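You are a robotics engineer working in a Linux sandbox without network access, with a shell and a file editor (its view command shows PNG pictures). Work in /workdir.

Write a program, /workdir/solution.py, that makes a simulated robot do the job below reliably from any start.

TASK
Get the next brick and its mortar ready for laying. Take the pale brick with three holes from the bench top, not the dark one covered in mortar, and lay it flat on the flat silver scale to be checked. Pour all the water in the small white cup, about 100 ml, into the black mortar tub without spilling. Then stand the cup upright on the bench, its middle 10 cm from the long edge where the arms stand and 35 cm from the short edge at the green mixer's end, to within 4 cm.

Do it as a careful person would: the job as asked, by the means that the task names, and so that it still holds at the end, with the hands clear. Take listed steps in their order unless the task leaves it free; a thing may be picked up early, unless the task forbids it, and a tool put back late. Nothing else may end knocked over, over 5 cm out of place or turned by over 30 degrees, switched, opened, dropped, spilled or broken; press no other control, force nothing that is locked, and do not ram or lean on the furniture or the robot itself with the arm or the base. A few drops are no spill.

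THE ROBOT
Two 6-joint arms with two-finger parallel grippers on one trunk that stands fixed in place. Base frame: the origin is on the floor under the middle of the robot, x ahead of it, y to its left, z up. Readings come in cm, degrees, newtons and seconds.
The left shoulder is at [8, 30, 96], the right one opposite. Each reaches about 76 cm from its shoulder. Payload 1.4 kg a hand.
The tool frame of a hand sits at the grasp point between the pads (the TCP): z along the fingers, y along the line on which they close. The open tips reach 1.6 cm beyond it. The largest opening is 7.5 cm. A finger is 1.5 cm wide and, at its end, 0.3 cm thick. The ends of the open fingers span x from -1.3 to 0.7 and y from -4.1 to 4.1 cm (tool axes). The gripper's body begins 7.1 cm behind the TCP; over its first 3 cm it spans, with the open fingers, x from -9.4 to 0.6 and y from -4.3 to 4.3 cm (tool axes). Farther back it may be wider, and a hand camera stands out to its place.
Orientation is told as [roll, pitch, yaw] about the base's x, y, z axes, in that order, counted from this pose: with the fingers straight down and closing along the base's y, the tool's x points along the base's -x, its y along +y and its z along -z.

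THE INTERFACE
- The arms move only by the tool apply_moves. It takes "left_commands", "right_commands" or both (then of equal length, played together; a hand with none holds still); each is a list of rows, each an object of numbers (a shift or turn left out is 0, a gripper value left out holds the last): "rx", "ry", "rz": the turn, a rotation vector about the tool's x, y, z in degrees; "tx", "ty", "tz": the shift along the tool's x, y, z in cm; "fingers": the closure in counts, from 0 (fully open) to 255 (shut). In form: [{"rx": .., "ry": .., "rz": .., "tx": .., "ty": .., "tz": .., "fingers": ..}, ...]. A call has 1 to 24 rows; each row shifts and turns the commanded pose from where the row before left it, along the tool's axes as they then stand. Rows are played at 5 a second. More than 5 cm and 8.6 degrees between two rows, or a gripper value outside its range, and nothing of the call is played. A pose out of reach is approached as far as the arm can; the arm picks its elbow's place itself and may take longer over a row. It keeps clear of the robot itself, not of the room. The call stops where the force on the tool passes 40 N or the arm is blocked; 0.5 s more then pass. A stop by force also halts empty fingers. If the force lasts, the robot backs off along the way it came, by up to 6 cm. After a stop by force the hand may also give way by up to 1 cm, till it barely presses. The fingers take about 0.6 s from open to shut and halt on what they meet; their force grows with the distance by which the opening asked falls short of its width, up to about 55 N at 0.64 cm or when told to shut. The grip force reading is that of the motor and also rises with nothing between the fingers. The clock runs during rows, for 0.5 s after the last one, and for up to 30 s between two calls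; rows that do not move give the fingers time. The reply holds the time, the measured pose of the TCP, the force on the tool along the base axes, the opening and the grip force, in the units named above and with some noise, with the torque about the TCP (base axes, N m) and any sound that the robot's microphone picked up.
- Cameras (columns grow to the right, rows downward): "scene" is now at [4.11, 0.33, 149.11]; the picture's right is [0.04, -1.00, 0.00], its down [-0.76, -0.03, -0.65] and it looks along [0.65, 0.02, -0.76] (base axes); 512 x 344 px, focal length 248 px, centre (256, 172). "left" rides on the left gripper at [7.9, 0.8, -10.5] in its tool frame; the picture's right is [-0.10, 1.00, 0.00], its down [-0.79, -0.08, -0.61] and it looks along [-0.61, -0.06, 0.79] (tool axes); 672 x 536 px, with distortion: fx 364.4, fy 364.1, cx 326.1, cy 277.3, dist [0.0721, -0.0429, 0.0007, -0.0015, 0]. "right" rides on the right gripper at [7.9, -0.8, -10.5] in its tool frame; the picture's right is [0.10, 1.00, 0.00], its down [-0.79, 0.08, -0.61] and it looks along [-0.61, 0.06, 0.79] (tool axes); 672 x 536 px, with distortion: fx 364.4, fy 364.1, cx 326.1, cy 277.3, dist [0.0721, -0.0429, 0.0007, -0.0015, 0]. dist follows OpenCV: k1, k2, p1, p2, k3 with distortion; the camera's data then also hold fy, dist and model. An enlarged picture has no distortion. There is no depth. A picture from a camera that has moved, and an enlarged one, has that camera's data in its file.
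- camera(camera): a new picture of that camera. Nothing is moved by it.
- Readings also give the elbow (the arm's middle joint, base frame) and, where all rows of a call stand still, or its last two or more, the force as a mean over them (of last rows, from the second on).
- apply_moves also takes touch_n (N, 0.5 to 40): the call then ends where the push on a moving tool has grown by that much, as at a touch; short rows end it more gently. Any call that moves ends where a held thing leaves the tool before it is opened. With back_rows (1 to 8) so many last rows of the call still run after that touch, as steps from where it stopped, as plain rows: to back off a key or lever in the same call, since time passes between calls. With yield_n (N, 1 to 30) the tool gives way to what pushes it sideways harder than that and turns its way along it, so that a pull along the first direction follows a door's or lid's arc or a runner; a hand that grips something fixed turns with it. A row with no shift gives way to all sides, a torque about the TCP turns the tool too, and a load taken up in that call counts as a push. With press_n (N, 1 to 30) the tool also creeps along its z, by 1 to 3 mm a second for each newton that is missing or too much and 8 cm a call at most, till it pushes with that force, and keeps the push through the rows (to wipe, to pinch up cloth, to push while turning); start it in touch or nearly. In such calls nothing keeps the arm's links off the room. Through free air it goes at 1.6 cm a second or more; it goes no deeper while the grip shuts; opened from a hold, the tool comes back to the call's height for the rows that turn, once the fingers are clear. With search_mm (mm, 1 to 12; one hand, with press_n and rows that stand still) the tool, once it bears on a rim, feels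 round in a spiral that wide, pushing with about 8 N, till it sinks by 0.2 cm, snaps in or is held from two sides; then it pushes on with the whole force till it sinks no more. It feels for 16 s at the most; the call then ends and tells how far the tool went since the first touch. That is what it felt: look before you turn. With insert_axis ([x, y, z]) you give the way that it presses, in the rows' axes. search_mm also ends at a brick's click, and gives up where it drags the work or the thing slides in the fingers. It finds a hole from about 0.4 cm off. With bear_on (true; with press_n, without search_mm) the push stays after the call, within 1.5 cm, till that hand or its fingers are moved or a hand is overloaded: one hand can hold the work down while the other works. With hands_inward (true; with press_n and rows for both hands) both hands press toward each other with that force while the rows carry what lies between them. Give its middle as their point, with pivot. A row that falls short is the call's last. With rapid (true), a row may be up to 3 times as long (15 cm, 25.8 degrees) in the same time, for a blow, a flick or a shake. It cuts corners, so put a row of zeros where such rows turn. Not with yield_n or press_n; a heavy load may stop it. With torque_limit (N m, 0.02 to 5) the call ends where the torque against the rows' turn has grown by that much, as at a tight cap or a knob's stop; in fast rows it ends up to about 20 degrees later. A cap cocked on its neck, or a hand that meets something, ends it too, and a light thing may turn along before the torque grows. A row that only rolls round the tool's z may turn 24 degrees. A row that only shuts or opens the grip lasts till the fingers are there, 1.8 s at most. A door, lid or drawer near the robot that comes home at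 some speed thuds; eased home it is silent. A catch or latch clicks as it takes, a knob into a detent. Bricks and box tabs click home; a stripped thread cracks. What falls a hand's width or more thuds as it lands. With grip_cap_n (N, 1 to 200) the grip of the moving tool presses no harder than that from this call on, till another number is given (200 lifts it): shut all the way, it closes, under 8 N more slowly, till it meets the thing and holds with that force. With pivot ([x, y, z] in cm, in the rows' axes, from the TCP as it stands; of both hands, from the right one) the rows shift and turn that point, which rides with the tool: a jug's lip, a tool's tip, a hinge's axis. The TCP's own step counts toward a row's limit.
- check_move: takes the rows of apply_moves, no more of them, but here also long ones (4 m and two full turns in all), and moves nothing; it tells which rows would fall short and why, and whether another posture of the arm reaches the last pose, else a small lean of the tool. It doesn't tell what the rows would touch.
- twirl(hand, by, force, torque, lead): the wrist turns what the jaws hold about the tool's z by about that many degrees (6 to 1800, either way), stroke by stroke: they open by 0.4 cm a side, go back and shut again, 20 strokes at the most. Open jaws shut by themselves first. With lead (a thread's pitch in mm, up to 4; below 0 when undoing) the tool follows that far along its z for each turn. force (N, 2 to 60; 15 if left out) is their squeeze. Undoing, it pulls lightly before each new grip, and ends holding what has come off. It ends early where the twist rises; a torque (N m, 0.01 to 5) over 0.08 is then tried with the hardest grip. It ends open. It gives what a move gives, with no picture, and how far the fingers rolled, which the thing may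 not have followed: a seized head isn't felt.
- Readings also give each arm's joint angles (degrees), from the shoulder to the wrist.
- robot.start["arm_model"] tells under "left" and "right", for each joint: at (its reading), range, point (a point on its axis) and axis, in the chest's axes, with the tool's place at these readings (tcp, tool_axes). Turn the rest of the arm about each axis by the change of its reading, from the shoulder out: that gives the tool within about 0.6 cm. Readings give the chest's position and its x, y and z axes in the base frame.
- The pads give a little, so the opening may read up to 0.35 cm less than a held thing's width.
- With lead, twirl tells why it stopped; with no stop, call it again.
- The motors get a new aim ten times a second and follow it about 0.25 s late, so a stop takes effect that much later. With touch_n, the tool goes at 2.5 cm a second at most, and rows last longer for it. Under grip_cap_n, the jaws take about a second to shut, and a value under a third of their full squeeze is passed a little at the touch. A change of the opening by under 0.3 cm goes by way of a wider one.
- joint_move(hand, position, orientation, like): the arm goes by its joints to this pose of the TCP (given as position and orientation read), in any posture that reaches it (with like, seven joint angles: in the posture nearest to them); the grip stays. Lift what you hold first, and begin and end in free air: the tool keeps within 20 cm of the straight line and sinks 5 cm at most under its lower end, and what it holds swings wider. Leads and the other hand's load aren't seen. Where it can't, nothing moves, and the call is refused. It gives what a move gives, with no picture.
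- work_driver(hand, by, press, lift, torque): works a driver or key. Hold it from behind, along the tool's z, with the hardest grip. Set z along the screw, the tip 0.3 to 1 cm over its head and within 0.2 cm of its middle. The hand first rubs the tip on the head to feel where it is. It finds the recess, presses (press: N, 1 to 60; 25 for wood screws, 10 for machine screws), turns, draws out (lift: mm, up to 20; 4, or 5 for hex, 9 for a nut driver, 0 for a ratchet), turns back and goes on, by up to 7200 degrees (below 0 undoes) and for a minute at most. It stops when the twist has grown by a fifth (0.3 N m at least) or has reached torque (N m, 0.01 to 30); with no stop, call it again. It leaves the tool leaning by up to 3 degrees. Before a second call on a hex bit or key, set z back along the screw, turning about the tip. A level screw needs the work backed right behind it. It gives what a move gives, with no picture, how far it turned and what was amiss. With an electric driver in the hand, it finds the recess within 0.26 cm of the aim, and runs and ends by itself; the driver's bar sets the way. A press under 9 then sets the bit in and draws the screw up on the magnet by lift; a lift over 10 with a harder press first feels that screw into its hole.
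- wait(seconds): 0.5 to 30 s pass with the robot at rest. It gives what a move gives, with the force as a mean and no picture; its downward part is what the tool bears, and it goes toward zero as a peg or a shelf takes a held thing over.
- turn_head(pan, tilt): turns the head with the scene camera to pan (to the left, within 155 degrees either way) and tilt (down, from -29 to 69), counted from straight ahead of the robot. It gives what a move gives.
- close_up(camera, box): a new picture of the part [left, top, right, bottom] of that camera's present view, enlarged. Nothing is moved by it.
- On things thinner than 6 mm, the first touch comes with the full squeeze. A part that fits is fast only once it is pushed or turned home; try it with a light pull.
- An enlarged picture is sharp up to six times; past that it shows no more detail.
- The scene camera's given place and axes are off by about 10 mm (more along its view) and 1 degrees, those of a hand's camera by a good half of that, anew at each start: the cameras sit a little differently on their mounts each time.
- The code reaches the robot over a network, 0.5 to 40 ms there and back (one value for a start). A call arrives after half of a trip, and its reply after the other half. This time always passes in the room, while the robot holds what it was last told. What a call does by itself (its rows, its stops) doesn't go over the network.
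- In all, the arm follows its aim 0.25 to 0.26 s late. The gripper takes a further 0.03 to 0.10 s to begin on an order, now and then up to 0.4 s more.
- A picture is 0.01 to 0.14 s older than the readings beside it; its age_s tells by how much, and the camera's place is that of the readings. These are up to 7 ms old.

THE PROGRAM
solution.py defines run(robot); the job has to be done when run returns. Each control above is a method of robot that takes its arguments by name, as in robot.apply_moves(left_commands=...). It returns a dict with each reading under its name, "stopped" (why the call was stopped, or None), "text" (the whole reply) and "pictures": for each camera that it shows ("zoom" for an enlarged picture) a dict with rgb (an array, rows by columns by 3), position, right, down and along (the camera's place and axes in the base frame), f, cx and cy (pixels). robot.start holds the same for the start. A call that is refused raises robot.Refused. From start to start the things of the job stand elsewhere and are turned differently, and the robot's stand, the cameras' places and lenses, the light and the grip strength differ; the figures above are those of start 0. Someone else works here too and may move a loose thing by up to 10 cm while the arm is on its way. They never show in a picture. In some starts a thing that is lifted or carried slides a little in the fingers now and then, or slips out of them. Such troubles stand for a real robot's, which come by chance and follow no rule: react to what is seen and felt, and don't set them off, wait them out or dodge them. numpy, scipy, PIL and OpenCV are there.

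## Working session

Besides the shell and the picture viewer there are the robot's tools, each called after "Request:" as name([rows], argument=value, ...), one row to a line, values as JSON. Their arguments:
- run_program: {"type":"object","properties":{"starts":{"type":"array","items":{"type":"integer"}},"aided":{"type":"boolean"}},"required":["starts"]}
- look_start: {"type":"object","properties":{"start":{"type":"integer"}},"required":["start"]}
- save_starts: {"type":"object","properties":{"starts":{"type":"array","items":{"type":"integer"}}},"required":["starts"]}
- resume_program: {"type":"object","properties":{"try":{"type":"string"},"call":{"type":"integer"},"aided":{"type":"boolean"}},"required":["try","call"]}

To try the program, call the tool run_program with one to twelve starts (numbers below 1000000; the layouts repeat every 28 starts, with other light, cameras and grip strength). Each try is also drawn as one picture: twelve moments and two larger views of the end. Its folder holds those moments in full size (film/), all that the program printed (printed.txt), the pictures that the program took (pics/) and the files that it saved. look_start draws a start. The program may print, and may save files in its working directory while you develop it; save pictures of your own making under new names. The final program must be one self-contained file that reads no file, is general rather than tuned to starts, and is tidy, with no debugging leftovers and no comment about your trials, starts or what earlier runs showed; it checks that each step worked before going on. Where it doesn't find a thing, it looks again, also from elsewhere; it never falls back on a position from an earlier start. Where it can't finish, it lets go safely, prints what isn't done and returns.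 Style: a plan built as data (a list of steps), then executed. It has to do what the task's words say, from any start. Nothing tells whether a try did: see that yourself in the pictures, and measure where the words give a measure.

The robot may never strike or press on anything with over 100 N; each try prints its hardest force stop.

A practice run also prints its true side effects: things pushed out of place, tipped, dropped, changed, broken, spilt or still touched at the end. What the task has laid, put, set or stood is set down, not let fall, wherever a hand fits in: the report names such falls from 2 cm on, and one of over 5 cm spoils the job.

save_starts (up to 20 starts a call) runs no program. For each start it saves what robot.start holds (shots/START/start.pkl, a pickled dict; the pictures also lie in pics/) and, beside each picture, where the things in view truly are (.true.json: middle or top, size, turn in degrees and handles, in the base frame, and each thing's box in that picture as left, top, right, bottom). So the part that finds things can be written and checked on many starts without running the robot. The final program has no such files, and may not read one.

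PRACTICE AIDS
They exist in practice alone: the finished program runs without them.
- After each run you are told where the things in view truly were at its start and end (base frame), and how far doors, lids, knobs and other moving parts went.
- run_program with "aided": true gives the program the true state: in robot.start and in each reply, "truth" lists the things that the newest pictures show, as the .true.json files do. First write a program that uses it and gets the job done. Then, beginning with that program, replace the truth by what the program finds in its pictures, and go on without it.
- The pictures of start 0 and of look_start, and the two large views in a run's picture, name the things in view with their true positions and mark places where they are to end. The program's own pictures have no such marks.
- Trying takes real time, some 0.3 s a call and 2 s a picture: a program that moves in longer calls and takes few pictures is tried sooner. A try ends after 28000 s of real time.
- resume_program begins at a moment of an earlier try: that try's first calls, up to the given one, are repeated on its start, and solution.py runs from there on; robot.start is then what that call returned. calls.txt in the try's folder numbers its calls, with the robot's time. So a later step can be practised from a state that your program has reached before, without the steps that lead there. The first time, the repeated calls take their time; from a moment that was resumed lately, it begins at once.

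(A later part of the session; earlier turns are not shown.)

```bash
cd /workdir/runs/002_start0; ls . pics film; cut -c1-600 printed.txt | head -70; cat calls.txt | cut -c1-200
```

```text
.:
calls.txt
film
film.png
pics
printed.txt
solution.py

film:
00_0s.png
01_0s.png
02_0s.png
03_5s.png
04_5s.png
05_5s.png
06_5s.png
07_5s.png
08_5s.png
09_9s.png
10_9s.png
11_9s.png

pics:
000_left.json
000_left.png
000_right.json
000_right.png
000_scene.json
000_scene.png
001_zoom.json
001_zoom.png
002_zoom.json
002_zoom.png
003_zoom.json
003_zoom.png
004_zoom.json
004_zoom.png
005_zoom.json
005_zoom.png
/workdir/runs/002_start0 ['Refused', 'start']
{'position': array([  4.11,   0.33, 149.11]), 'right': array([ 0.0379, -0.9993,  0.    ]), 'down': array([-0.7611, -0.0289, -0.6479]), 'along': array([ 0.6475,  0.0246, -0.7617]), 'f': 1409.1, 'cx': -364.1, 'cy': 240.3, 'age_s': 0.047, 'rgb': (344, 512, 3)} None
{'position': array([  4.11,   0.33, 149.11]), 'right': array([ 0.0379, -0.9993,  0.    ]), 'down': array([-0.7611, -0.0289, -0.6479]), 'along': array([ 0.6475,  0.0246, -0.7617]), 'f': 1761.4, 'cx': 504.9, 'cy': 29.8, 'age_s': 0.034, 'rgb': (344, 512, 3)} None
{'position': array([  4.11,   0.33, 149.11]), 'right': array([ 0.0379, -0.9993,  0.    ]), 'down': array([-0.7611, -0.0289, -0.6479]), 'along': array([ 0.6475,  0.0246, -0.7617]), 'f': 1321.0, 'cx': 405.3, 'cy': 278.7, 'age_s': 0.044, 'rgb': (344, 512, 3)} None
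{'position': array([  4.11,   0.33, 149.11]), 'right': array([ 0.0379, -0.9993,  0.    ]), 'down': array([-0.7611, -0.0289, -0.6479]), 'along': array([ 0.6475,  0.0246, -0.7617]), 'f': 1268.2, 'cx': 81.9, 'cy': 164.3, 'age_s': 0.031, 'rgb': (344, 512, 3)} None
{'position': array([  4.11,   0.33, 149.11]), 'right': array([ 0.0379, -0.9993,  0.    ]), 'down': array([-0.7611, -0.0289, -0.6479]), 'along': array([ 0.6475,  0.0246, -0.7617]), 'f': 774.6, 'cx': -210.0, 'cy': 6.3, 'age_s': 0.041, 'rgb': (344, 512, 3)} None
3.13 times; it has an f, cx and cy of its own
dict_keys(['stopped', 'text', '3.13 times; it has an f, cx and cy of its own', 'truth', 'pictures'])
t: 1.8
left_position: [30.5, 30.18, 103.41]
left_orientation: [0.3, -0.5, 0.1]
left_wrist_force: [-1.2, 0.6, -0.4]
left_wrist_torque: [0.02, -0.04, -0.06]
left_finger_gap: 7.49
left_grip_force: 0.0
left_joint angles: [-0.2, 4.3, 0.0, 87.7, 87.5, 90.3, -0.1]
left_elbow: [9.8, 29.68, 121.96]
left hand out of reach, approached as far as the arm can: row 6 (row 6: joint 4 at its end (1 is at the shoulder); short by 3.1 cm and 0.0 degrees)
right_position: [30.47, -30.19, 103.44]
right_orientation: [-0.5, -0.5, 0.0]
right_wrist_force: [-2.8, -0.7, -2.4]
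right_wrist_torque: [0.0, -0.02, 0.02]
right_finger_gap: 7.47
right_grip_force: 0.1
right_joint angles: [-0.1, 4.3, 0.0, 87.6, 87.6, 90.5, -0.2]
right_elbow: [10.19, -29.6, 122.19]
right hand out of reach, approached as far as the arm can: row 6 (row 6: joint 4 at its end (1 is at the shoulder); short by 3.0 cm and 0.0 degrees)
left joints allow a turn about the tool's z of: [120.0, -120.0]
right joints allow a turn about the tool's z of: [120.0, -120.0]
chest position: [0.0, 0.01, 96.0]
chest axes: [[1.0, 0.0, 0.0], [0.0, 1.0, 0.0], [0.0, 0.0, 1.0]]
head pan, tilt: [2.2, 49.6]
dict_keys(['stopped', 'text', 't', 'left_position', 'left_orientation', 'left_wrist_force', 'left_wrist_torque', 'left_finger_gap', 'left_grip_force', 'left_joint angles', 'left_elbow', 'left hand out of reach, approached as far as the arm can', 'right_position', 'right_orientation', 'right_wrist_force', 'right_wrist_torque', 'right_finger_gap', 'right_grip_force', 'right_joint angles', 'right_elbow', 'right hand out of reach, approached as far as the arm can', "left joints allow a turn about the tool's z of", "right joints allow a turn about the tool's z of", 'chest position', 'chest axes', '
[{'name': 'chipped brick', 'centre': [58.9, -31.5, 90.8], 'size': [19.4, 9.2, 5.7], 'yaw': 114.0, 'tilt': 0, 'foot_top_z': [88.0, 93.7]}, {'name': 'kitchen scale', 'centre': [56.0, -7.4, 88.9], 'size': [20.0, 23.0, 1.8], 'yaw': -90.0, 'tilt': 0, 'foot_top_z': [88.0, 89.8]}, {'name': 'dosing cup', 'centre': [43.6, 12.2, 92.3], 'size': [6.6, 6.4, 8.5], 'yaw': -92.0, 'tilt': 0, 'foot_top_z': [88.0, 96.5]}, {'name': 'mortar tub', 'centre': [60.0, 12.6, 92.8], 'size': [16.4, 16.0, 9.5], 'yaw': -90.0, 'tilt': 0, 'foot_top_z': [88.0, 97.5]}, {'name': 'bench front strip', 'top': [50.5, -28.0, 88.0], '
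2.8 [30.5, 30.17, 103.41] [0.3, -0.5, 0.1] [30.47, -30.19, 103.44] [-0.5, -0.5, 0.0] [-2.5, 0.5, -2.5]
3.7 [30.51, 30.17, 103.41] [0.3, -0.5, 0.1] [30.48, -30.19, 103.44] [-0.5, -0.5, 0.1] [-2.0, 1.2, -1.2]
4.6 [30.51, 30.17, 103.41] [0.3, -0.5, 0.0] [30.48, -30.19, 103.45] [-0.5, -0.5, 0.1] [-1.5, 0.5, -2.1]
5.3 [30.54, 30.17, 103.4] [0.3, -0.6, 0.0] [30.48, -29.98, 103.44] [-0.4, -0.5, 0.1] [-2.5, 1.7, -1.0] [-2.9, -0.4, -2.6]
6.0 [30.55, 30.16, 103.27] [0.3, -0.6, 0.0] [30.49, -29.85, 103.48] [-0.4, -0.5, 0.0] [0.9, 1.1, 2.2] [-2.6, -1.7, -2.0]
6.8 [30.6, 30.17, 103.07] [0.3, -0.6, 0.0] [30.51, -29.66, 103.45] [-0.4, -0.5, 0.1] [2.2, 1.2, 2.2] [-3.2, -1.2, -2.9]
7.5 [30.57, 30.18, 102.76] [0.3, -0.4, 0.0] [30.48, -29.45, 103.46] [-0.4, -0.6, 0.1] [1.5, 1.0, 1.3] [-3.1, 0.2, -2.4]
8.2 [30.61, 30.18, 102.61] [0.3, -0.4, 0.1] [30.48, -29.21, 103.47] [-0.4, -0.6, 0.1] [1.2, 0.0, 2.2] [-3.2, -0.8, -2.0]
8.9 [30.59, 30.16, 102.34] [0.3, -0.3, 0.0] [30.5, -29.07, 103.48] [-0.4, -0.6, 0.1] [4.4, 1.3, 3.6] [-2.7, -1.5, -2.6]
{'stopped': None, 'text': 'left hand would fall short: row 2 (row 2: the arm is stretched; short by 3.6 cm and 0.0 degrees; no clear posture reaches the last pose from here)', 'left hand would fall short': 'row 2 (row 2: the arm is stretched; short by 3.6 cm and 0.0 degrees; no clear posture reaches the last pose from here)', 'truth': [{'name': 'chipped brick', 'centre': [58.9, -31.5, 90.8], 'size': [19.4, 9.2, 5.7], 'yaw': 114.0, 'tilt': 0, 'foot_top_z': [88.0, 93.7]}, {'name': 'kitchen scale', 'centre': [56.0, -7.4, 88.9], 'size': [20.0, 23.0, 1.8], 'yaw': -90.0, 'tilt': 0, 'foot_top_z': [88
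Traceback (most recent call last):
  File "solution.py", line 19, in run
    r=robot.joint_move(hand='right',position=[40,-10,118],orientation=[0,-40,80])
Refused: it found no way there; nothing moved
1 0.1 s close_up
2 0.1 s close_up
3 0.1 s close_up
4 0.1 s close_up
5 0.1 s close_up
6 1.8 s apply_moves
7 2.8 s apply_moves
8 3.7 s apply_moves
9 4.6 s apply_moves
10 5.3 s apply_moves
11 6.0 s apply_moves
12 6.8 s apply_moves
13 7.5 s apply_moves
14 8.2 s apply_moves
15 8.9 s apply_moves
16 8.9 s check_move
```

View /workdir/runs/002_start0/film.png

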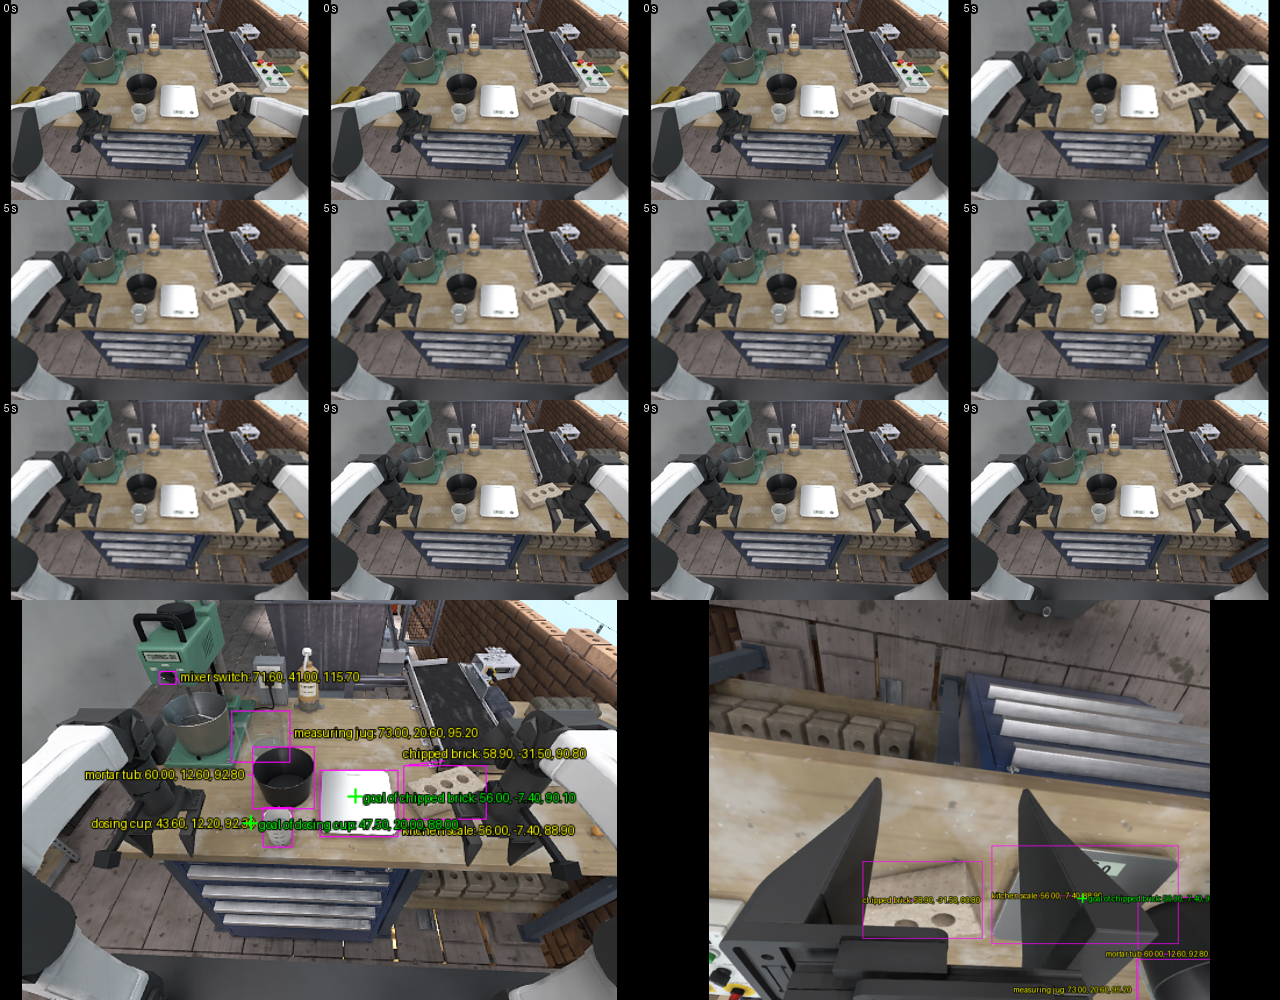

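```bash
cd /workdir; cat > mont.py <<'E'
import sys
from PIL import Image
def mont(files,out='/tmp/m.png',cols=3,scale=1.0):
    ims=[Image.open(f).convert('RGB') if isinstance(f,str) else Image.fromarray(f) for f in files]
    ims=[im.resize((int(im.width*scale),int(im.height*scale)),Image.LANCZOS) for im in ims]
    w=max(i.width for i in ims);h=max(i.height for i in ims)
    cols=min(cols,len(ims));rows=(len(ims)+cols-1)//cols
    W=Image.new('RGB',(w*cols,h*rows))
    for i,im in enumerate(ims): W.paste(im,(w*(i%cols),h*(i//cols)))
    W.save(out)
if __name__=='__main__':
    mont(sys.argv[3:],cols=int(sys.argv[1]),scale=float(sys.argv[2]))
E
python3 mont.py 3 1 runs/002_start0/pics/00[1-5]_zoom.png
```

```text
(no output)
```

View /tmp/m.png

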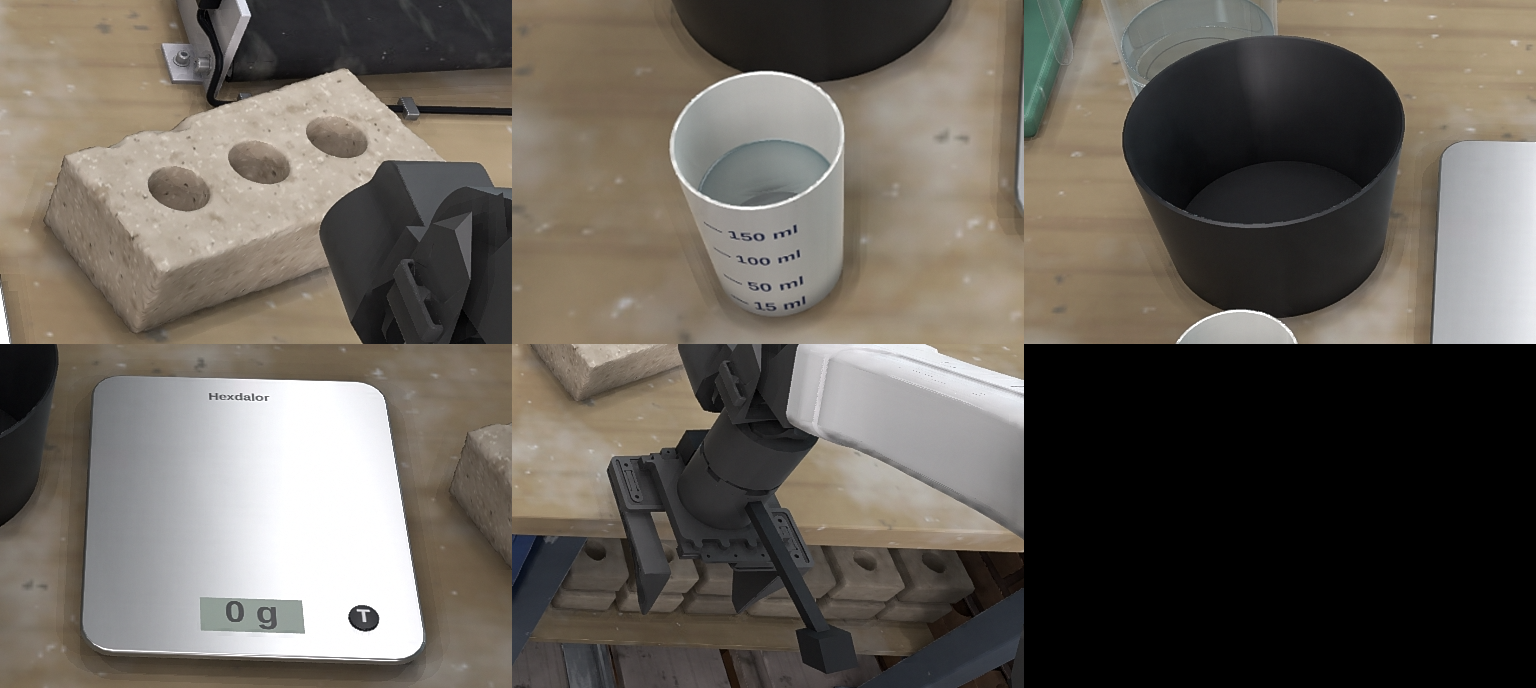

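```bash
cd /workdir; cat > /tmp/a.py <<'E'
import json,numpy as np
def P(n,u,v,z):
    c=json.load(open(f'runs/002_start0/pics/00{n}_zoom.json'))
    d=np.array(c['along'])+(u-c['cx'])/c['f']*np.array(c['right'])+(v-c['cy'])/c['f']*np.array(c['down'])
    p=np.array(c['position']);return (p+d*(z-p[2])/d[2])
pts=[(179,188),(259,162),(337,137),(148,183),(210,194),(228,157),(290,168),(306,131),(368,143),(63,157),(163,265),(345,69)]
X=[P(1,*p,93.7) for p in pts]
for p,x in zip(pts,X):print(p,x.round(2))
n=np.linalg.norm
print('spacing',n(X[0]-X[1]),n(X[1]-X[2]),'dia',n(X[3]-X[4]),n(X[5]-X[6]),n(X[7]-X[8]),'w',n(X[9]-X[10]),'l',n(X[9]-X[11]))
print('cup',P(2,158,146,96.5),P(2,332,132,96.5),P(2,205,270,88),P(2,331,262,88))
print('tub',P(3,99,140,97.5),P(3,381,122,97.5),P(3,155,265,88),P(3,362,245,88))
E
python3 /tmp/a.py; python3 - <<'E'
import pickle
for s in range(14):
    d=pickle.load(open(f'/workdir/shots/{s}/start.pkl','rb'))
    print(s,d['left_position'],d['left_orientation'],d['right_position'],d['right_orientation'],d['right_joint angles'], d['pictures']['right']['f'],d['pictures']['right']['cx'],d['pictures']['right']['dist'][0])
E
python3 mont.py 4 0.55 shots/{1,2,3,5}/pics/000_right.png shots/{1,2,3,11}/pics/000_left.png
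```

```text
(179, 188) [ 55.97 -26.67  93.7 ]
(259, 162) [ 58.06 -31.41  93.7 ]
(337, 137) [ 60.14 -36.17  93.7 ]
(148, 183) [ 56.27 -25.09  93.7 ]
(210, 194) [ 55.59 -28.23  93.7 ]
(228, 157) [ 58.37 -29.82  93.7 ]
(290, 168) [ 57.67 -32.97  93.7 ]
(306, 131) [ 60.54 -34.59  93.7 ]
(368, 143) [ 59.74 -37.74  93.7 ]
(63, 157) [ 58.03 -20.86  93.7 ]
(163, 265) [ 50.58 -24.74  93.7 ]
(345, 69) [ 65.7  -38.19  93.7 ]
spacing 5.17699084346016 5.19647456349637 dia 3.2058246114283326 3.22951598161839 3.2500028728332873 w 8.402229765838852 l 18.954400172223394
cup [42.68422993 14.68523856 96.5       ] [43.57735965  8.29529386 96.5       ] [42.73317734 14.04668417 88.        ] [43.31229568  8.94699831 88.        ]
tub [57.57644039 19.62530948 97.5       ] [59.65693386  3.82749971 97.5       ] [56.57788897 17.67149942 88.        ] [58.7005852   5.09404994 88.        ]
0 [30.69, 30.22, 88.49] [0.3, -0.3, 0.1] [30.66, -30.25, 88.45] [-0.4, -0.3, 0.0] [-0.2, 7.9, 0.0, 118.3, 53.4, 90.4, -0.2] 364.4 326.1 0.0721
1 [30.28, 30.0, 89.08] [0.3, 0.8, -0.5] [29.47, -57.08, 88.96] [-0.7, -1.1, -0.2] [-44.3, 26.9, 0.0, 91.8, 60.1, 89.8, -44.1] 364.4 326.1 0.0721
2 [30.54, 29.85, 88.51] [-0.3, 0.0, -0.4] [23.72, -60.35, 88.65] [-0.7, 0.1, -0.2] [-53.7, 25.0, 0.0, 95.4, 59.0, 90.5, -53.5] 364.4 326.1 0.0721
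3 [30.31, 30.01, 89.11] [0.4, 0.6, -0.4] [31.54, -55.31, 89.16] [-1.0, -0.8, -0.1] [-40.2, 27.5, 0.0, 90.4, 60.8, 90.2, -40.1] 364.4 326.1 0.0721
4 [30.58, 30.01, 88.48] [0.4, -0.1, -0.5] [31.23, -55.07, 88.64] [-0.7, -0.1, -0.2] [-40.0, 27.7, 0.0, 91.4, 60.3, 90.5, -39.8] 364.4 326.1 0.0721
5 [30.77, 29.78, 88.46] [-0.4, -0.6, -0.5] [30.47, -29.87, 88.45] [0.2, 0.2, 0.6] [0.2, 8.0, 0.0, 118.4, 53.8, 89.8, -0.4] 364.4 326.1 0.0721
6 [30.5, 29.92, 88.51] [-0.3, 0.1, -0.3] [30.63, -29.94, 88.48] [0.3, -0.3, 0.1] [0.0, 7.8, 0.0, 118.4, 53.5, 89.7, -0.2] 364.4 326.1 0.0721
7 [30.6, 29.98, 88.61] [-0.5, -0.2, 0.0] [28.24, -57.56, 88.71] [-0.8, 0.0, -0.2] [-45.8, 26.6, 0.0, 92.9, 59.9, 90.5, -45.6] 364.4 326.1 0.0721
8 [30.61, 30.12, 88.55] [0.0, -0.2, 0.0] [29.22, -56.55, 88.66] [0.2, -0.4, -0.1] [-44.0, 26.9, 0.0, 92.6, 60.3, 89.6, -44.0] 364.4 326.1 0.0721
9 [30.66, 29.99, 88.49] [-0.6, -0.3, 0.0] [32.23, -54.05, 88.59] [-0.3, -0.3, -0.2] [-38.1, 28.1, 0.0, 91.0, 60.5, 90.1, -37.9] 364.4 326.1 0.0721
10 [30.35, 30.02, 88.83] [0.3, 0.5, -0.4] [25.67, -47.6, 88.77] [-0.2, -0.7, -0.2] [-36.3, 8.9, 0.0, 116.3, 54.1, 89.8, -36.1] 364.4 326.1 0.0721
11 [30.61, 30.01, 103.33] [0.3, -0.1, -0.5] [23.63, -46.34, 103.46] [-0.6, 0.2, -0.2] [-36.2, 1.4, 0.0, 90.8, 87.6, 90.6, -36.0] 364.4 326.1 0.0721
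12 [30.81, 30.08, 88.55] [0.3, -0.6, -0.4] [30.74, -30.03, 88.45] [0.4, -0.4, 0.0] [-0.3, 8.0, 0.0, 118.3, 53.4, 89.6, -0.2] 364.4 326.1 0.0721
13 [30.62, 30.18, 88.55] [0.3, -0.3, 0.0] [26.76, -58.29, 88.64] [0.1, -0.3, -0.2] [-48.5, 26.1, 0.0, 93.8, 60.0, 89.8, -48.3] 364.4 326.1 0.0721
```

View /tmp/m.png

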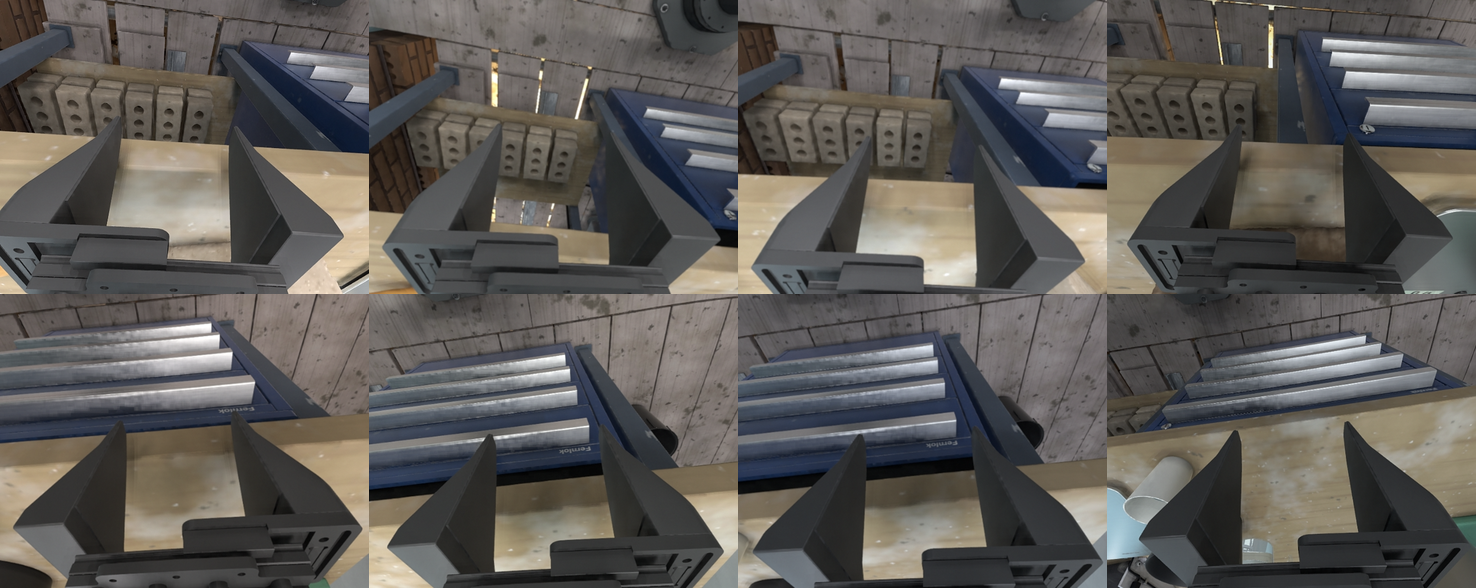

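```bash
cd /workdir; mkdir -p src; cat > src/core0.py <<'E'
import numpy as np, cv2, pickle
from scipy.spatial.transform import Rotation
DOWN = np.diag([-1.0, 1.0, -1.0])
X, Y, Z = np.eye(3)
def rot(axis, deg):
    a=np.asarray(axis,float); return Rotation.from_rotvec(a/np.linalg.norm(a)*np.radians(deg)).as_matrix()
def rv(R): return Rotation.from_matrix(R).as_rotvec(degrees=True)
def pose(R,p):
    T=np.eye(4);T[:3,:3]=R;T[:3,3]=p;return T
def inv(T): return pose(T[:3,:3].T,-T[:3,:3].T@T[:3,3])
def hand(yaw,lean): return rot(Z,yaw)@rot(Y,-lean)@DOWN
def mix(A,B,s):
    return pose(A[:3,:3]@Rotation.from_rotvec(s*rv(A[:3,:3].T@B[:3,:3]),degrees=True).as_matrix(),A[:3,3]+s*(B[:3,3]-A[:3,3]))
np.set_printoptions(precision=2,suppress=True,linewidth=200)
class Arm:
    def __init__(s,robot,side):
        s.robot=robot;s.side=side;s.r=robot.start;s.cmd=s.pose
    def g(s,k): return s.r[f'{s.side}_{k}']
    @property
    def pose(s): return pose(Rotation.from_euler('xyz',s.g('orientation'),degrees=True).as_matrix()@DOWN,s.g('position'))
    def play(s,rows,**kw):
        s.r=s.robot.apply_moves(**{s.side+'_commands':rows},**kw)
    def report(s,tag):
        P=s.pose
        print(tag,'t',s.r['t'],'p',P[:3,3],'err',P[:3,3]-s.cmd[:3,3],rv(P[:3,:3]@s.cmd[:3,:3].T),'F',s.g('wrist_force'),s.g('wrist_torque'),'gap',s.g('finger_gap'),s.g('grip_force'),'q',s.g('joint angles'),s.r['stopped'] or '',[ (k,v) for k,v in s.r.items() if not k.startswith(('left_','right_','chest','head','left joints','right joints')) and k not in('stopped','text','t','truth','pictures')])
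    def go(s,T,v=2.5,w=6,tag='go',fingers=None,**kw):
        D=inv(s.cmd)@T
        n=int(max(2,np.ceil(1.57*max(np.linalg.norm(D[:3,3])/v,np.linalg.norm(rv(D[:3,:3]))/w))))
        path=[mix(s.cmd,T,0.5-0.5*np.cos(np.pi*(i+1)/n)) for i in range(n)]
        for i in range(0,n,24):
            rows=[]
            for P in path[i:i+24]:
                D=inv(s.cmd)@P;s.cmd=P
                rows.append(dict(zip(('tx','ty','tz','rx','ry','rz'),map(float,[*D[:3,3],*rv(D[:3,:3])]))))
                if fingers is not None: rows[-1]['fingers']=fingers
            s.play(rows,**kw)
            if s.r['stopped'] or any('reach' in k for k in s.r):
                s.report(tag);s.cmd=s.pose;return False
        s.report(tag);return True
    def shift(s,d,**kw): return s.go(pose(s.cmd[:3,:3],s.cmd[:3,3]+np.array(d)),**kw)
    def grip(s,gap,n=4,**kw):
        s.play([{'fingers':int(round(255*(1-gap/7.5)))}]*n,**kw);s.report('grip')
def truth(r,name):
    for t in r.get('truth',[]):
        if t['name']==name: return t
E
cat > exp.py <<'E'
def run(robot):
    A=Arm(robot,'right')
    b=truth(robot.start,'chipped brick');sc=truth(robot.start,'kitchen scale')
    c=np.array(b['centre']);yaw=(b['yaw']-90+90)%180-90
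    R=hand(yaw,22)
    ax=R[:,1]
    g=c+ax*2.6;g[2]=93.7
    def B(): 
        r=robot.camera(camera='scene');print('   brick',truth(r,'chipped brick'))
    A.shift([0,0,13])
    A.go(pose(R,g+[0,0,9]));robot.camera(camera='right')
    A.go(pose(R,g+[0,0,4]));robot.camera(camera='right')
    A.grip(4.2);robot.camera(camera='right')
    A.go(pose(R,g+[0,0,2]))
    for i in range(9):
        A.shift([0,0,-0.5])
    robot.camera(camera='right');robot.close_up(camera='scene',box=[310,110,430,190])
    A.shift([0,0,1.5])
    A.grip(0);robot.camera(camera='right');B()
    for i in range(4):
        A.shift([0,0,1.5],v=0.5);B()
    robot.camera(camera='right');robot.close_up(camera='scene',box=[310,110,430,190])
    A.go(pose(hand(0,22),[sc['centre'][0],sc['centre'][1]+2.6,A.cmd[2,3]]),v=1.5,w=3);B()
    for i in range(4):
        A.shift([0,0,-1.1],v=0.5);B()
    A.grip(4);B()
    A.shift([0,0,6]);B()
    robot.camera(camera='right');robot.close_up(camera='scene',box=[240,140,340,207])
E
cat src/core0.py exp.py > solution.py
```

```text
(no output)
```

Request:
run_program(starts=[0], aided=true)

```text
start 0: the program ran to its end; ended at 38 s after 49 calls; force stops 0; side effects: scale was pushed out of place; picture: runs/003_start0/film.png
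truly, at the start (base frame, cm): chipped brick middle [58.9, -31.5, 90.8], turned 114.0 degrees; kitchen scale middle [56.0, -7.4, 88.9], turned -90.0 degrees; dosing cup middle [43.6, 12.2, 92.3], turned -92.0 degrees; mortar tub middle [60.0, 12.6, 92.8], turned -90.0 degrees; bench front strip top [50.5, -28.0, 88.0], turned -90.0 degrees; kitchen scale tare button middle [47.3, -13.9, 89.9], slid to -0.0 (shut 0.0, open 0.2); top tool chest drawer middle [55.2, 11.5, 64.6], slid to 0.0 (shut 0.0, open 37.5); measuring jug middle [73.0, 20.6, 95.2], turned 90.0 degrees
truly, at the end (base frame, cm): chipped brick middle [56.0, -20.0, 90.8], turned 98.0 degrees; kitchen scale middle [55.2, -0.2, 88.9], turned -82.0 degrees; dosing cup middle [43.6, 12.2, 92.3], turned -92.0 degrees; mortar tub middle [59.3, 17.5, 92.8], turned -95.0 degrees; bench front strip top [50.5, -28.0, 88.0], turned -90.0 degrees; kitchen scale tare button middle [47.6, -7.9, 89.9], slid to -0.0 (shut 0.0, open 0.2); top tool chest drawer middle [55.2, 11.5, 64.6], slid to 0.0 (shut 0.0, open 37.5); measuring jug middle [73.0, 20.6, 95.2], turned 90.0 degrees
truly, parts that move: kitchen scale tare button slides from 0 (shut) to 2 (open) mm: -0 at the start, -0 to -0 on the way, -0 at the end; top tool chest drawer slides from 0 (shut) to 375 (open) mm: 0 at the start, 0 to 0 on the way, 0 at the end; belt start button slides from 0 (shut) to 4 (open) mm: -0 at the start, -0 to -0 on the way, -0 at the end; belt direction switch turns from -35 (shut) to 35 (open) degrees: -35 at the start, -35 to -35 on the way, -35 at the end; belt stop button slides from 0 (shut) to 4 (open) mm: -0 at the start, -0 to -0 on the way, -0 at the end; emergency stop slides from 0 (shut) to 7 (open) mm: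 0 at the start, 0 to 0 on the way, 0 at the end; belt speed switch turns from -35 (shut) to 35 (open) degrees: -35 at the start, -35 to -35 on the way, -35 at the end
2, -6.9, -12.3] [0.42, -0.15, -0.25] gap 2.21 54.2 q [15.5, 59.7, 0.0, 23.0, 80.2, 95.2, 8.9]  [('right hand out of reach, approached as far as the arm can', "row 16 (row 16: the arm can't take that pose from this posture; short by 1.5 cm and 1.0 degrees)")]
   brick {'name': 'chipped brick', 'centre': [56.1, -20.6, 91.6], 'size': [19.4, 9.2, 5.7], 'yaw': 98.0, 'tilt': 4, 'foot_top_z': [88.0, 95.2]}
go t 30.7 p [ 55.35 -16.67  93.91] err [-0.26  0.47  0.86] [ 0.67 -0.03  0.31] F [14.9, -3.1, 1.3] [1.04, -0.26, -0.13] gap 2.19 55.8 q [15.9, 56.7, 0.0, 29.4, 76.6, 94.6, 9.3]  []
   brick {'name': 'chipped brick', 'centre': [56.0, -20.0, 91.4], 'size': [19.4, 9.2, 5.7], 'yaw': 98.0, 'tilt': 3, 'foot_top_z': [88.0, 94.8]}
go t 32.1 p [ 55.18 -16.67  93.72] err [-0.43  0.47  1.77] [ 0.94 -0.7   0.28] F [7.4, -4.7, 1.6] [1.11, -0.38, -0.1] gap 2.19 55.4 q [15.8, 53.5, 0.0, 36.0, 72.5, 94.5, 9.3]  []
   brick {'name': 'chipped brick', 'centre': [56.0, -20.0, 91.3], 'size': [19.4, 9.2, 5.7], 'yaw': 98.0, 'tilt': 3, 'foot_top_z': [88.0, 94.6]}
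go t 33.4 p [ 55.22 -16.72  93.52] err [-0.39  0.42  2.67] [ 1.46 -1.15  0.44] F [10.9, -4.7, 5.1] [1.2, 0.16, -0.03] gap 2.19 54.8 q [15.7, 51.9, 0.0, 39.6, 69.9, 94.1, 9.1]  []
   brick {'name': 'chipped brick', 'centre': [56.0, -20.1, 91.1], 'size': [19.4, 9.2, 5.7], 'yaw': 98.0, 'tilt': 2, 'foot_top_z': [88.0, 94.3]}
go t 34.8 p [ 55.24 -16.73  93.32] err [-0.37  0.41  3.57] [ 1.81 -1.82  0.45] F [6.2, -6.9, 5.6] [1.34, 0.34, 0.04] gap 2.24 54.9 q [15.6, 50.4, 0.0, 42.8, 67.5, 93.9, 9.0]  []
   brick {'name': 'chipped brick', 'centre': [56.0, -20.1, 91.0], 'size': [19.4, 9.2, 5.7], 'yaw': 99.0, 'tilt': 1, 'foot_top_z': [88.0, 93.9]}
grip t 36.3 p [ 55.17 -15.99  93.32] err [-0.44  1.15  3.57] [ 0.22 -2.59  1.67] F [-2.0, -5.0, 1.7] [0.12, 0.06, -0.08] gap 4.09 2.2 q [17.0, 50.4, 0.0, 42.8, 67.1, 95.7, 8.7]  []
   brick {'name': 'chipped brick', 'centre': [56.0, -20.1, 90.8], 'size': [19.4, 9.2, 5.7], 'yaw': 99.0, 'tilt': 0, 'foot_top_z': [88.0, 93.7]}
go t 37.6 p [ 55.41 -14.26  98.3 ] err [-0.2   2.88  2.55] [ 3.24 -5.22  3.64] F [-5.8, -2.0, -2.2] [-0.07, -0.11, 0.02] gap 4.02 0.0 q [18.0, 56.6, 0.0, 19.9, 80.5, 93.4, 8.5]  [('right hand out of reach, approached as far as the arm can', 'row 4 (row 4: joint 4 at its end (1 is at the shoulder); short by 1.0 cm and 0.0 degrees)')]
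   brick {'name': 'chipped brick', 'centre': [56.0, -20.0, 90.8], 'size': [19.4, 9.2, 5.7], 'yaw': 98.0, 'tilt': 0, 'foot_top_z': [88.0, 93.7]}
```

```bash
cd /workdir; sed -e "s/'name': 'chipped brick', //; s/'size'.*5.7\], //" runs/003_start0/printed.txt | cut -c1-290 | head -27; ls runs/003_start0/pics | grep png | tr '\n' ' '; python3 mont.py 3 0.75 $(ls runs/003_start0/pics/*{right,zoom}.png | grep -v 000_ | sort | head -9)
```

```text
go t 2.4 p [ 30.59 -30.2  101.35] err [-0.07  0.05 -0.1 ] [-0.1  0.3 -0. ] F [-3.2, -1.7, -3.8] [-0.03, -0.01, -0.01] gap 7.47 0.0 q [-0.2, 4.2, 0.0, 92.6, 83.1, 90.5, -0.2]  []
go t 5.5 p [ 52.58 -29.44 102.55] err [-5.26 -0.32 -0.15] [-1.31  2.07 -5.58] F [-10.7, -0.5, -5.4] [-0.03, -0.27, -0.06] gap 7.47 0.2 q [0.3, 44.6, 0.0, 30.9, 85.7, 84.5, -17.2]  [('right hand out of reach, approached as far as the arm can', 'row 13 (row 13: joint 4 at its end (1 is at th
go t 7.0 p [ 57.55 -28.95  97.51] err [-0.29  0.17 -0.19] [ 0.16 -0.37 -0.2 ] F [1.1, 0.0, -0.8] [-0.06, -0.26, -0.06] gap 7.47 0.0 q [0.2, 58.2, 0.0, 18.3, 82.9, 81.2, -22.0]  [('right hand out of reach, approached as far as the arm can', 'row 5 (row 5: joint 4 at its end (1 is at the sho
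grip t 8.6 p [ 57.41 -28.93  97.23] err [-0.14  0.02 -0.28] [-0.16  0.59  0.24] F [-2.9, 0.2, -2.8] [0.01, -0.33, -0.01] gap 4.21 0.1 q [0.2, 58.2, 0.0, 18.8, 82.9, 81.3, -22.3]  []
go t 9.5 p [ 56.61 -28.97  94.77] err [-1.23  0.15 -0.93] [-0.13  3.55  0.19] F [-2.2, -0.5, -1.2] [0.01, 0.02, 0.02] gap 4.21 0.1 q [0.2, 54.8, 0.0, 30.9, 77.6, 81.3, -22.4]  []
go t 10.4 p [ 56.83 -29.01  94.5 ] err [-1.01  0.11 -0.7 ] [-0.02  2.83  0.12] F [7.6, 0.2, 2.7] [0.02, 0.0, -0.01] gap 4.21 0.0 q [0.1, 53.9, 0.0, 33.4, 75.3, 81.2, -22.4]  []
go t 11.4 p [ 56.91 -28.98  94.26] err [-0.93  0.14 -0.44] [0.09 2.34 0.19] F [13.8, 1.0, 2.8] [-0.04, 0.1, -0.04] gap 4.21 0.2 q [0.1, 52.6, 0.0, 36.4, 73.1, 81.2, -22.4]  []
go t 12.3 p [ 57.01 -28.98  93.86] err [-0.83  0.14 -0.34] [0.12 2.02 0.16] F [13.4, 0.1, 4.3] [0.01, 0.1, -0.04] gap 4.21 0.1 q [0.1, 52.0, 0.0, 38.5, 71.2, 81.1, -22.4]  []
go t 13.2 p [ 57.13 -28.9   93.49] err [-0.71  0.22 -0.21] [0.2  1.62 0.13] F [10.1, 0.1, 2.6] [-0.04, 0.06, -0.05] gap 4.21 0.4 q [0.2, 51.3, 0.0, 40.8, 69.3, 81.0, -22.4]  []
go t 14.1 p [ 57.21 -28.88  93.22] err [-0.63  0.24  0.02] [0.28 1.22 0.09] F [8.8, -0.5, 4.4] [0.0, 0.04, -0.03] gap 4.21 0.0 q [0.2, 50.7, 0.0, 42.6, 67.7, 81.0, -22.3]  []
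go t 15.0 p [ 57.23 -28.94  93.13] err [-0.61  0.18  0.43] [ 0.35  0.81 -0.04] F [0.6, 0.9, 3.0] [-0.08, -0.05, -0.1] gap 4.21 0.0 q [0.1, 49.8, 0.0, 44.4, 66.3, 81.0, -22.2]  []
go t 15.9 p [ 57.25 -28.93  93.09] err [-0.59  0.19  0.89] [ 0.39  0.5  -0.18] F [8.2, 0.6, 6.2] [-0.04, -0.13, -0.05] gap 4.21 0.0 q [0.1, 49.2, 0.0, 45.7, 65.3, 81.0, -22.0]  []
go t 16.9 p [ 57.25 -28.88  93.07] err [-0.59  0.24  1.37] [ 0.42  0.19 -0.31] F [7.0, 0.4, 6.9] [0.0, -0.03, -0.14] gap 4.2 0.1 q [0.1, 48.6, 0.0, 46.9, 64.3, 81.0, -21.9]  []
go t 17.8 p [ 57.28 -28.9   93.01] err [-0.56  0.22  1.81] [ 0.54 -0.31 -0.55] F [6.5, 1.2, 8.6] [-0.03, -0.04, -0.15] gap 4.2 0.0 q [0.1, 47.8, 0.0, 48.6, 62.9, 81.0, -21.6]  []
go t 18.7 p [ 57.19 -28.88  93.14] err [-0.65  0.24  0.44] [ 0.43  0.63 -0.34] F [-10.1, 1.1, -3.7] [0.03, -0.05, -0.09] gap 4.21 0.0 q [0.1, 49.2, 0.0, 45.6, 65.5, 81.0, -21.9]  []
grip t 20.3 p [ 57.41 -29.11  93.18] err [-0.43  0.01  0.48] [ 0.69  0.51 -1.56] F [7.6, 0.1, 4.2] [0.06, 0.38, -0.29] gap 2.21 55.1 q [-0.2, 49.8, 0.0, 44.5, 65.7, 81.1, -20.8]  []
   brick {'centre': [58.9, -31.5, 90.8], 'yaw': 114.0, 'tilt': 0, 'foot_top_z': [88.0, 93.7]}
go t 21.8 p [ 57.3  -29.21  93.26] err [-0.54 -0.09 -0.94] [ 0.3   1.65 -1.24] F [-7.9, -0.3, -7.3] [0.05, -0.57, -0.31] gap 2.21 55.1 q [-0.1, 51.8, 0.0, 40.4, 69.1, 81.3, -21.3]  []
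   brick {'centre': [58.8, -31.6, 90.9], 'yaw': 115.0, 'tilt': 0, 'foot_top_z': [88.0, 93.7]}
go t 23.4 p [ 57.25 -29.42  93.49] err [-0.59 -0.3  -2.21] [-0.52  3.27  0.01] F [-8.3, 0.3, -10.1] [-0.05, -0.55, -0.09] gap 2.21 54.5 q [-0.2, 55.8, 0.0, 32.1, 75.2, 81.6, -22.8]  []
   brick {'centre': [58.7, -31.8, 91.0], 'yaw': 116.0, 'tilt': 2, 'foot_top_z': [88.0, 94.0]}
go t 24.9 p [ 57.48 -29.48  93.79] err [-0.36 -0.36 -3.41] [-0.78  3.81  0.61] F [-0.9, 0.4, -10.0] [0.04, -0.32, 0.04] gap 2.21 54.9 q [-0.1, 61.7, 0.0, 19.9, 82.1, 81.7, -23.4]  []
   brick {'centre': [58.7, -31.8, 91.0], 'yaw': 117.0, 'tilt': 2, 'foot_top_z': [88.0, 94.1]}
go t 25.6 p [ 57.48 -29.48  93.8 ] err [-0.36 -0.36 -4.9 ] [-0.78  3.81  0.61] F [-0.3, 0.1, -9.8] [-0.02, -0.42, 0.0] gap 2.21 55.1 q [-0.1, 61.7, 0.0, 19.9, 82.1, 81.7, -23.4]  [('right hand out of reach, approached as far as the arm can', 'row 1 (row 1: joint 4 at its end (1 is at the s
   brick {'centre': [58.7, -31.8, 91.0], 'yaw': 117.0, 'tilt': 2, 'foot_top_z': [88.0, 94.1]}
go t 29.4 p [ 55.61 -17.14  94.15] err [ -0.41 -11.98   0.35] [-2.49  4.11  4.93] F [-5.2, -6.9, -12.3] [0.42, -0.15, -0.25] gap 2.21 54.2 q [15.5, 59.7, 0.0, 23.0, 80.2, 95.2, 8.9]  [('right hand out of reach, approached as far as the arm can', "row 16 (row 16: the arm can't take that pos
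   brick {'centre': [56.1, -20.6, 91.6], 'yaw': 98.0, 'tilt': 4, 'foot_top_z': [88.0, 95.2]}
000_left.png 000_right.png 000_scene.png 004_right.png 006_right.png 008_right.png 021_right.png 022_zoom.png 025_right.png 026_scene.png 028_scene.png 030_scene.png 032_scene.png 034_scene.png 035_right.png 036_zoom.png 038_scene.png 040_scene.png 042_scene.png 044_scene.png 046_scene.png 048_scene.png 050_scene.png 051_right.png 052_zoom.png 
```

View /tmp/m.png

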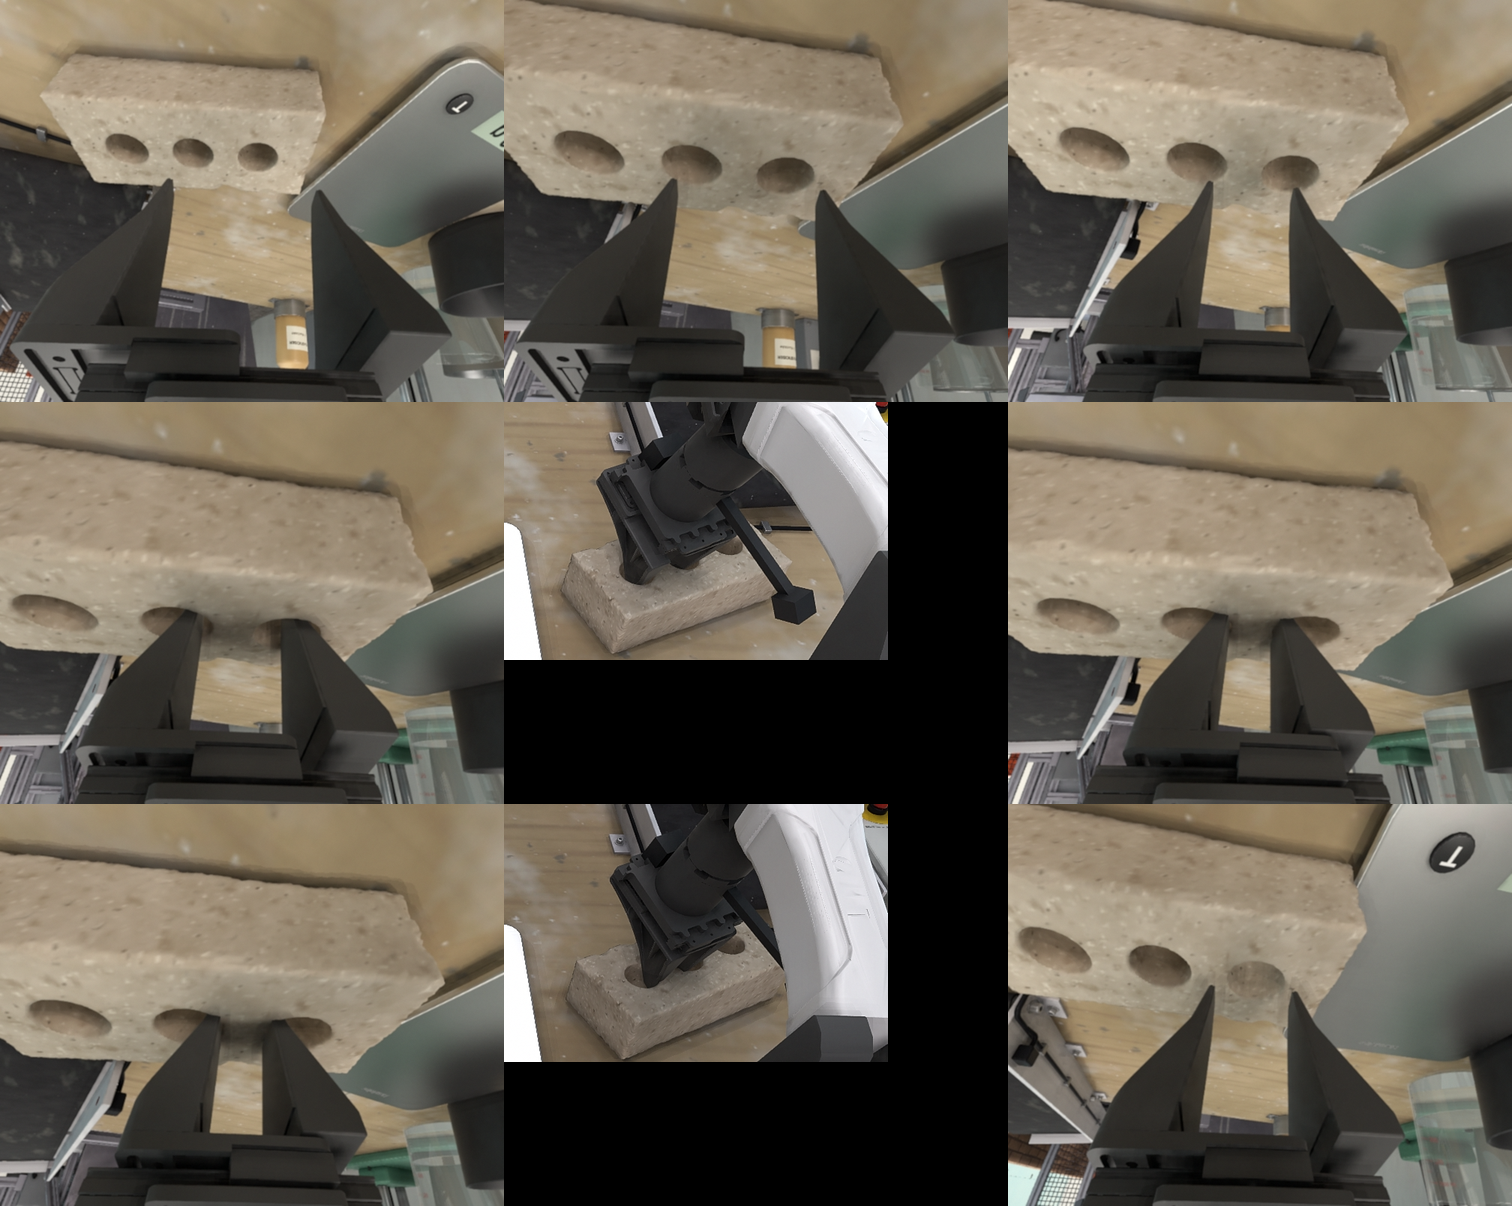

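```bash
cd /workdir; cat >> src/core0.py <<'E'
def ik(T,side):
    base=np.array([6,30 if side=='left' else -30,96.])
    W=T[:3,3]-T[:3,:3]@np.array([4.24,0,16.69])-base
    az=np.degrees(np.arctan2(W[1],W[0]))
    ph,tilt,psi=Rotation.from_matrix(rot(Z,-az)@T[:3,:3]@DOWN).as_euler('YXZ',degrees=True)
    ph+=180
    r=np.hypot(*W[:2])-2-7.38*np.sin(np.radians(ph));z=W[2]-7.38*np.cos(np.radians(ph))
    d=np.hypot(r,z);a,b=26.4,25.22
    if d>a+b: return None,d
    q2=np.degrees(np.arctan2(r,z)-np.arccos((a*a+d*d-b*b)/(2*a*d)))
    q3=180-np.degrees(np.arccos((a*a+b*b-d*d)/(2*a*b)))+13.77
    s=1 if side=='left' else -1
    return np.array([-s*az,q2,q3,ph-q2-q3,90+s*tilt,s*psi]),d
def report(s,tag):
    P=s.pose;q,d=ik(s.cmd,s.side);qm=np.delete(s.g('joint angles'),2)
    print(tag,s.r['t'],'p',P[:3,3],'err',P[:3,3]-s.cmd[:3,3],rv(P[:3,:3]@s.cmd[:3,:3].T).round(1),'F',s.g('wrist_force'),'gap',s.g('finger_gap'),s.g('grip_force'),'d %.1f'%d,'dq',None if q is None else (qm-q).round(1),s.r['stopped'] or '',[ v for k,v in s.r.items() if not k.startswith(('left_','right_','chest','head','left joints','right joints')) and k not in('stopped','text','t','truth','pictures')] or '')
Arm.report=report
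E
cat > exp.py <<'E'
def run(robot):
    A=Arm(robot,'right')
    print(ik(A.pose,'right'),A.g('joint angles'))
    def B(): 
        t=truth(A.r,'chipped brick');print('      brick',t['centre'],t['yaw'],t['tilt'],t['foot_top_z']);return t
    A.shift([0,0,12])
    for kind,lean in (('web',15),('web',35),('web',45)):
        b=B()
        print('=====',kind,lean)
        c=np.array(b['centre']);yaw=(b['yaw']-90+90)%180-90
        R=hand(yaw,lean)
        g=c+R[:,1]*2.6;g[2]=93.7
        g+=rot(Z,yaw)@X*(-0.3)
        A.go(pose(R,g-R[:,2]*5),fingers=110)
        A.go(pose(R,g-R[:,2]*2),v=1)
        robot.camera(camera='right')
        A.go(pose(R,g+R[:,2]*1.0),v=0.5)
        A.shift([0,0,-1],v=0.5)
        A.grip(0);B()
        for i in range(4):
            A.shift([0,0,2.5],v=0.7);B()
        robot.camera(camera='right');robot.close_up(camera='scene',box=[270,110,390,190])
        if lean==35:
            sc=truth(robot.start,'kitchen scale');T=A.cmd.copy()
            A.go(pose(R,[sc['centre'][0],sc['centre'][1]+2.6,A.cmd[2,3]+1]),v=1.5,w=3);B()
            A.shift([0,0,-8],v=0.7);B();A.grip(3.5);robot.close_up(camera='scene',box=[200,110,320,190]);A.grip(0)
            A.shift([0,0,8],v=0.7);B()
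            A.go(T);B()
        A.shift([0,0,-9],v=0.7);B()
        A.grip(4);B()
        A.shift(-R[:,2]*6);B()
E
cat src/core0.py exp.py > solution.py
```

```text
(no output)
```

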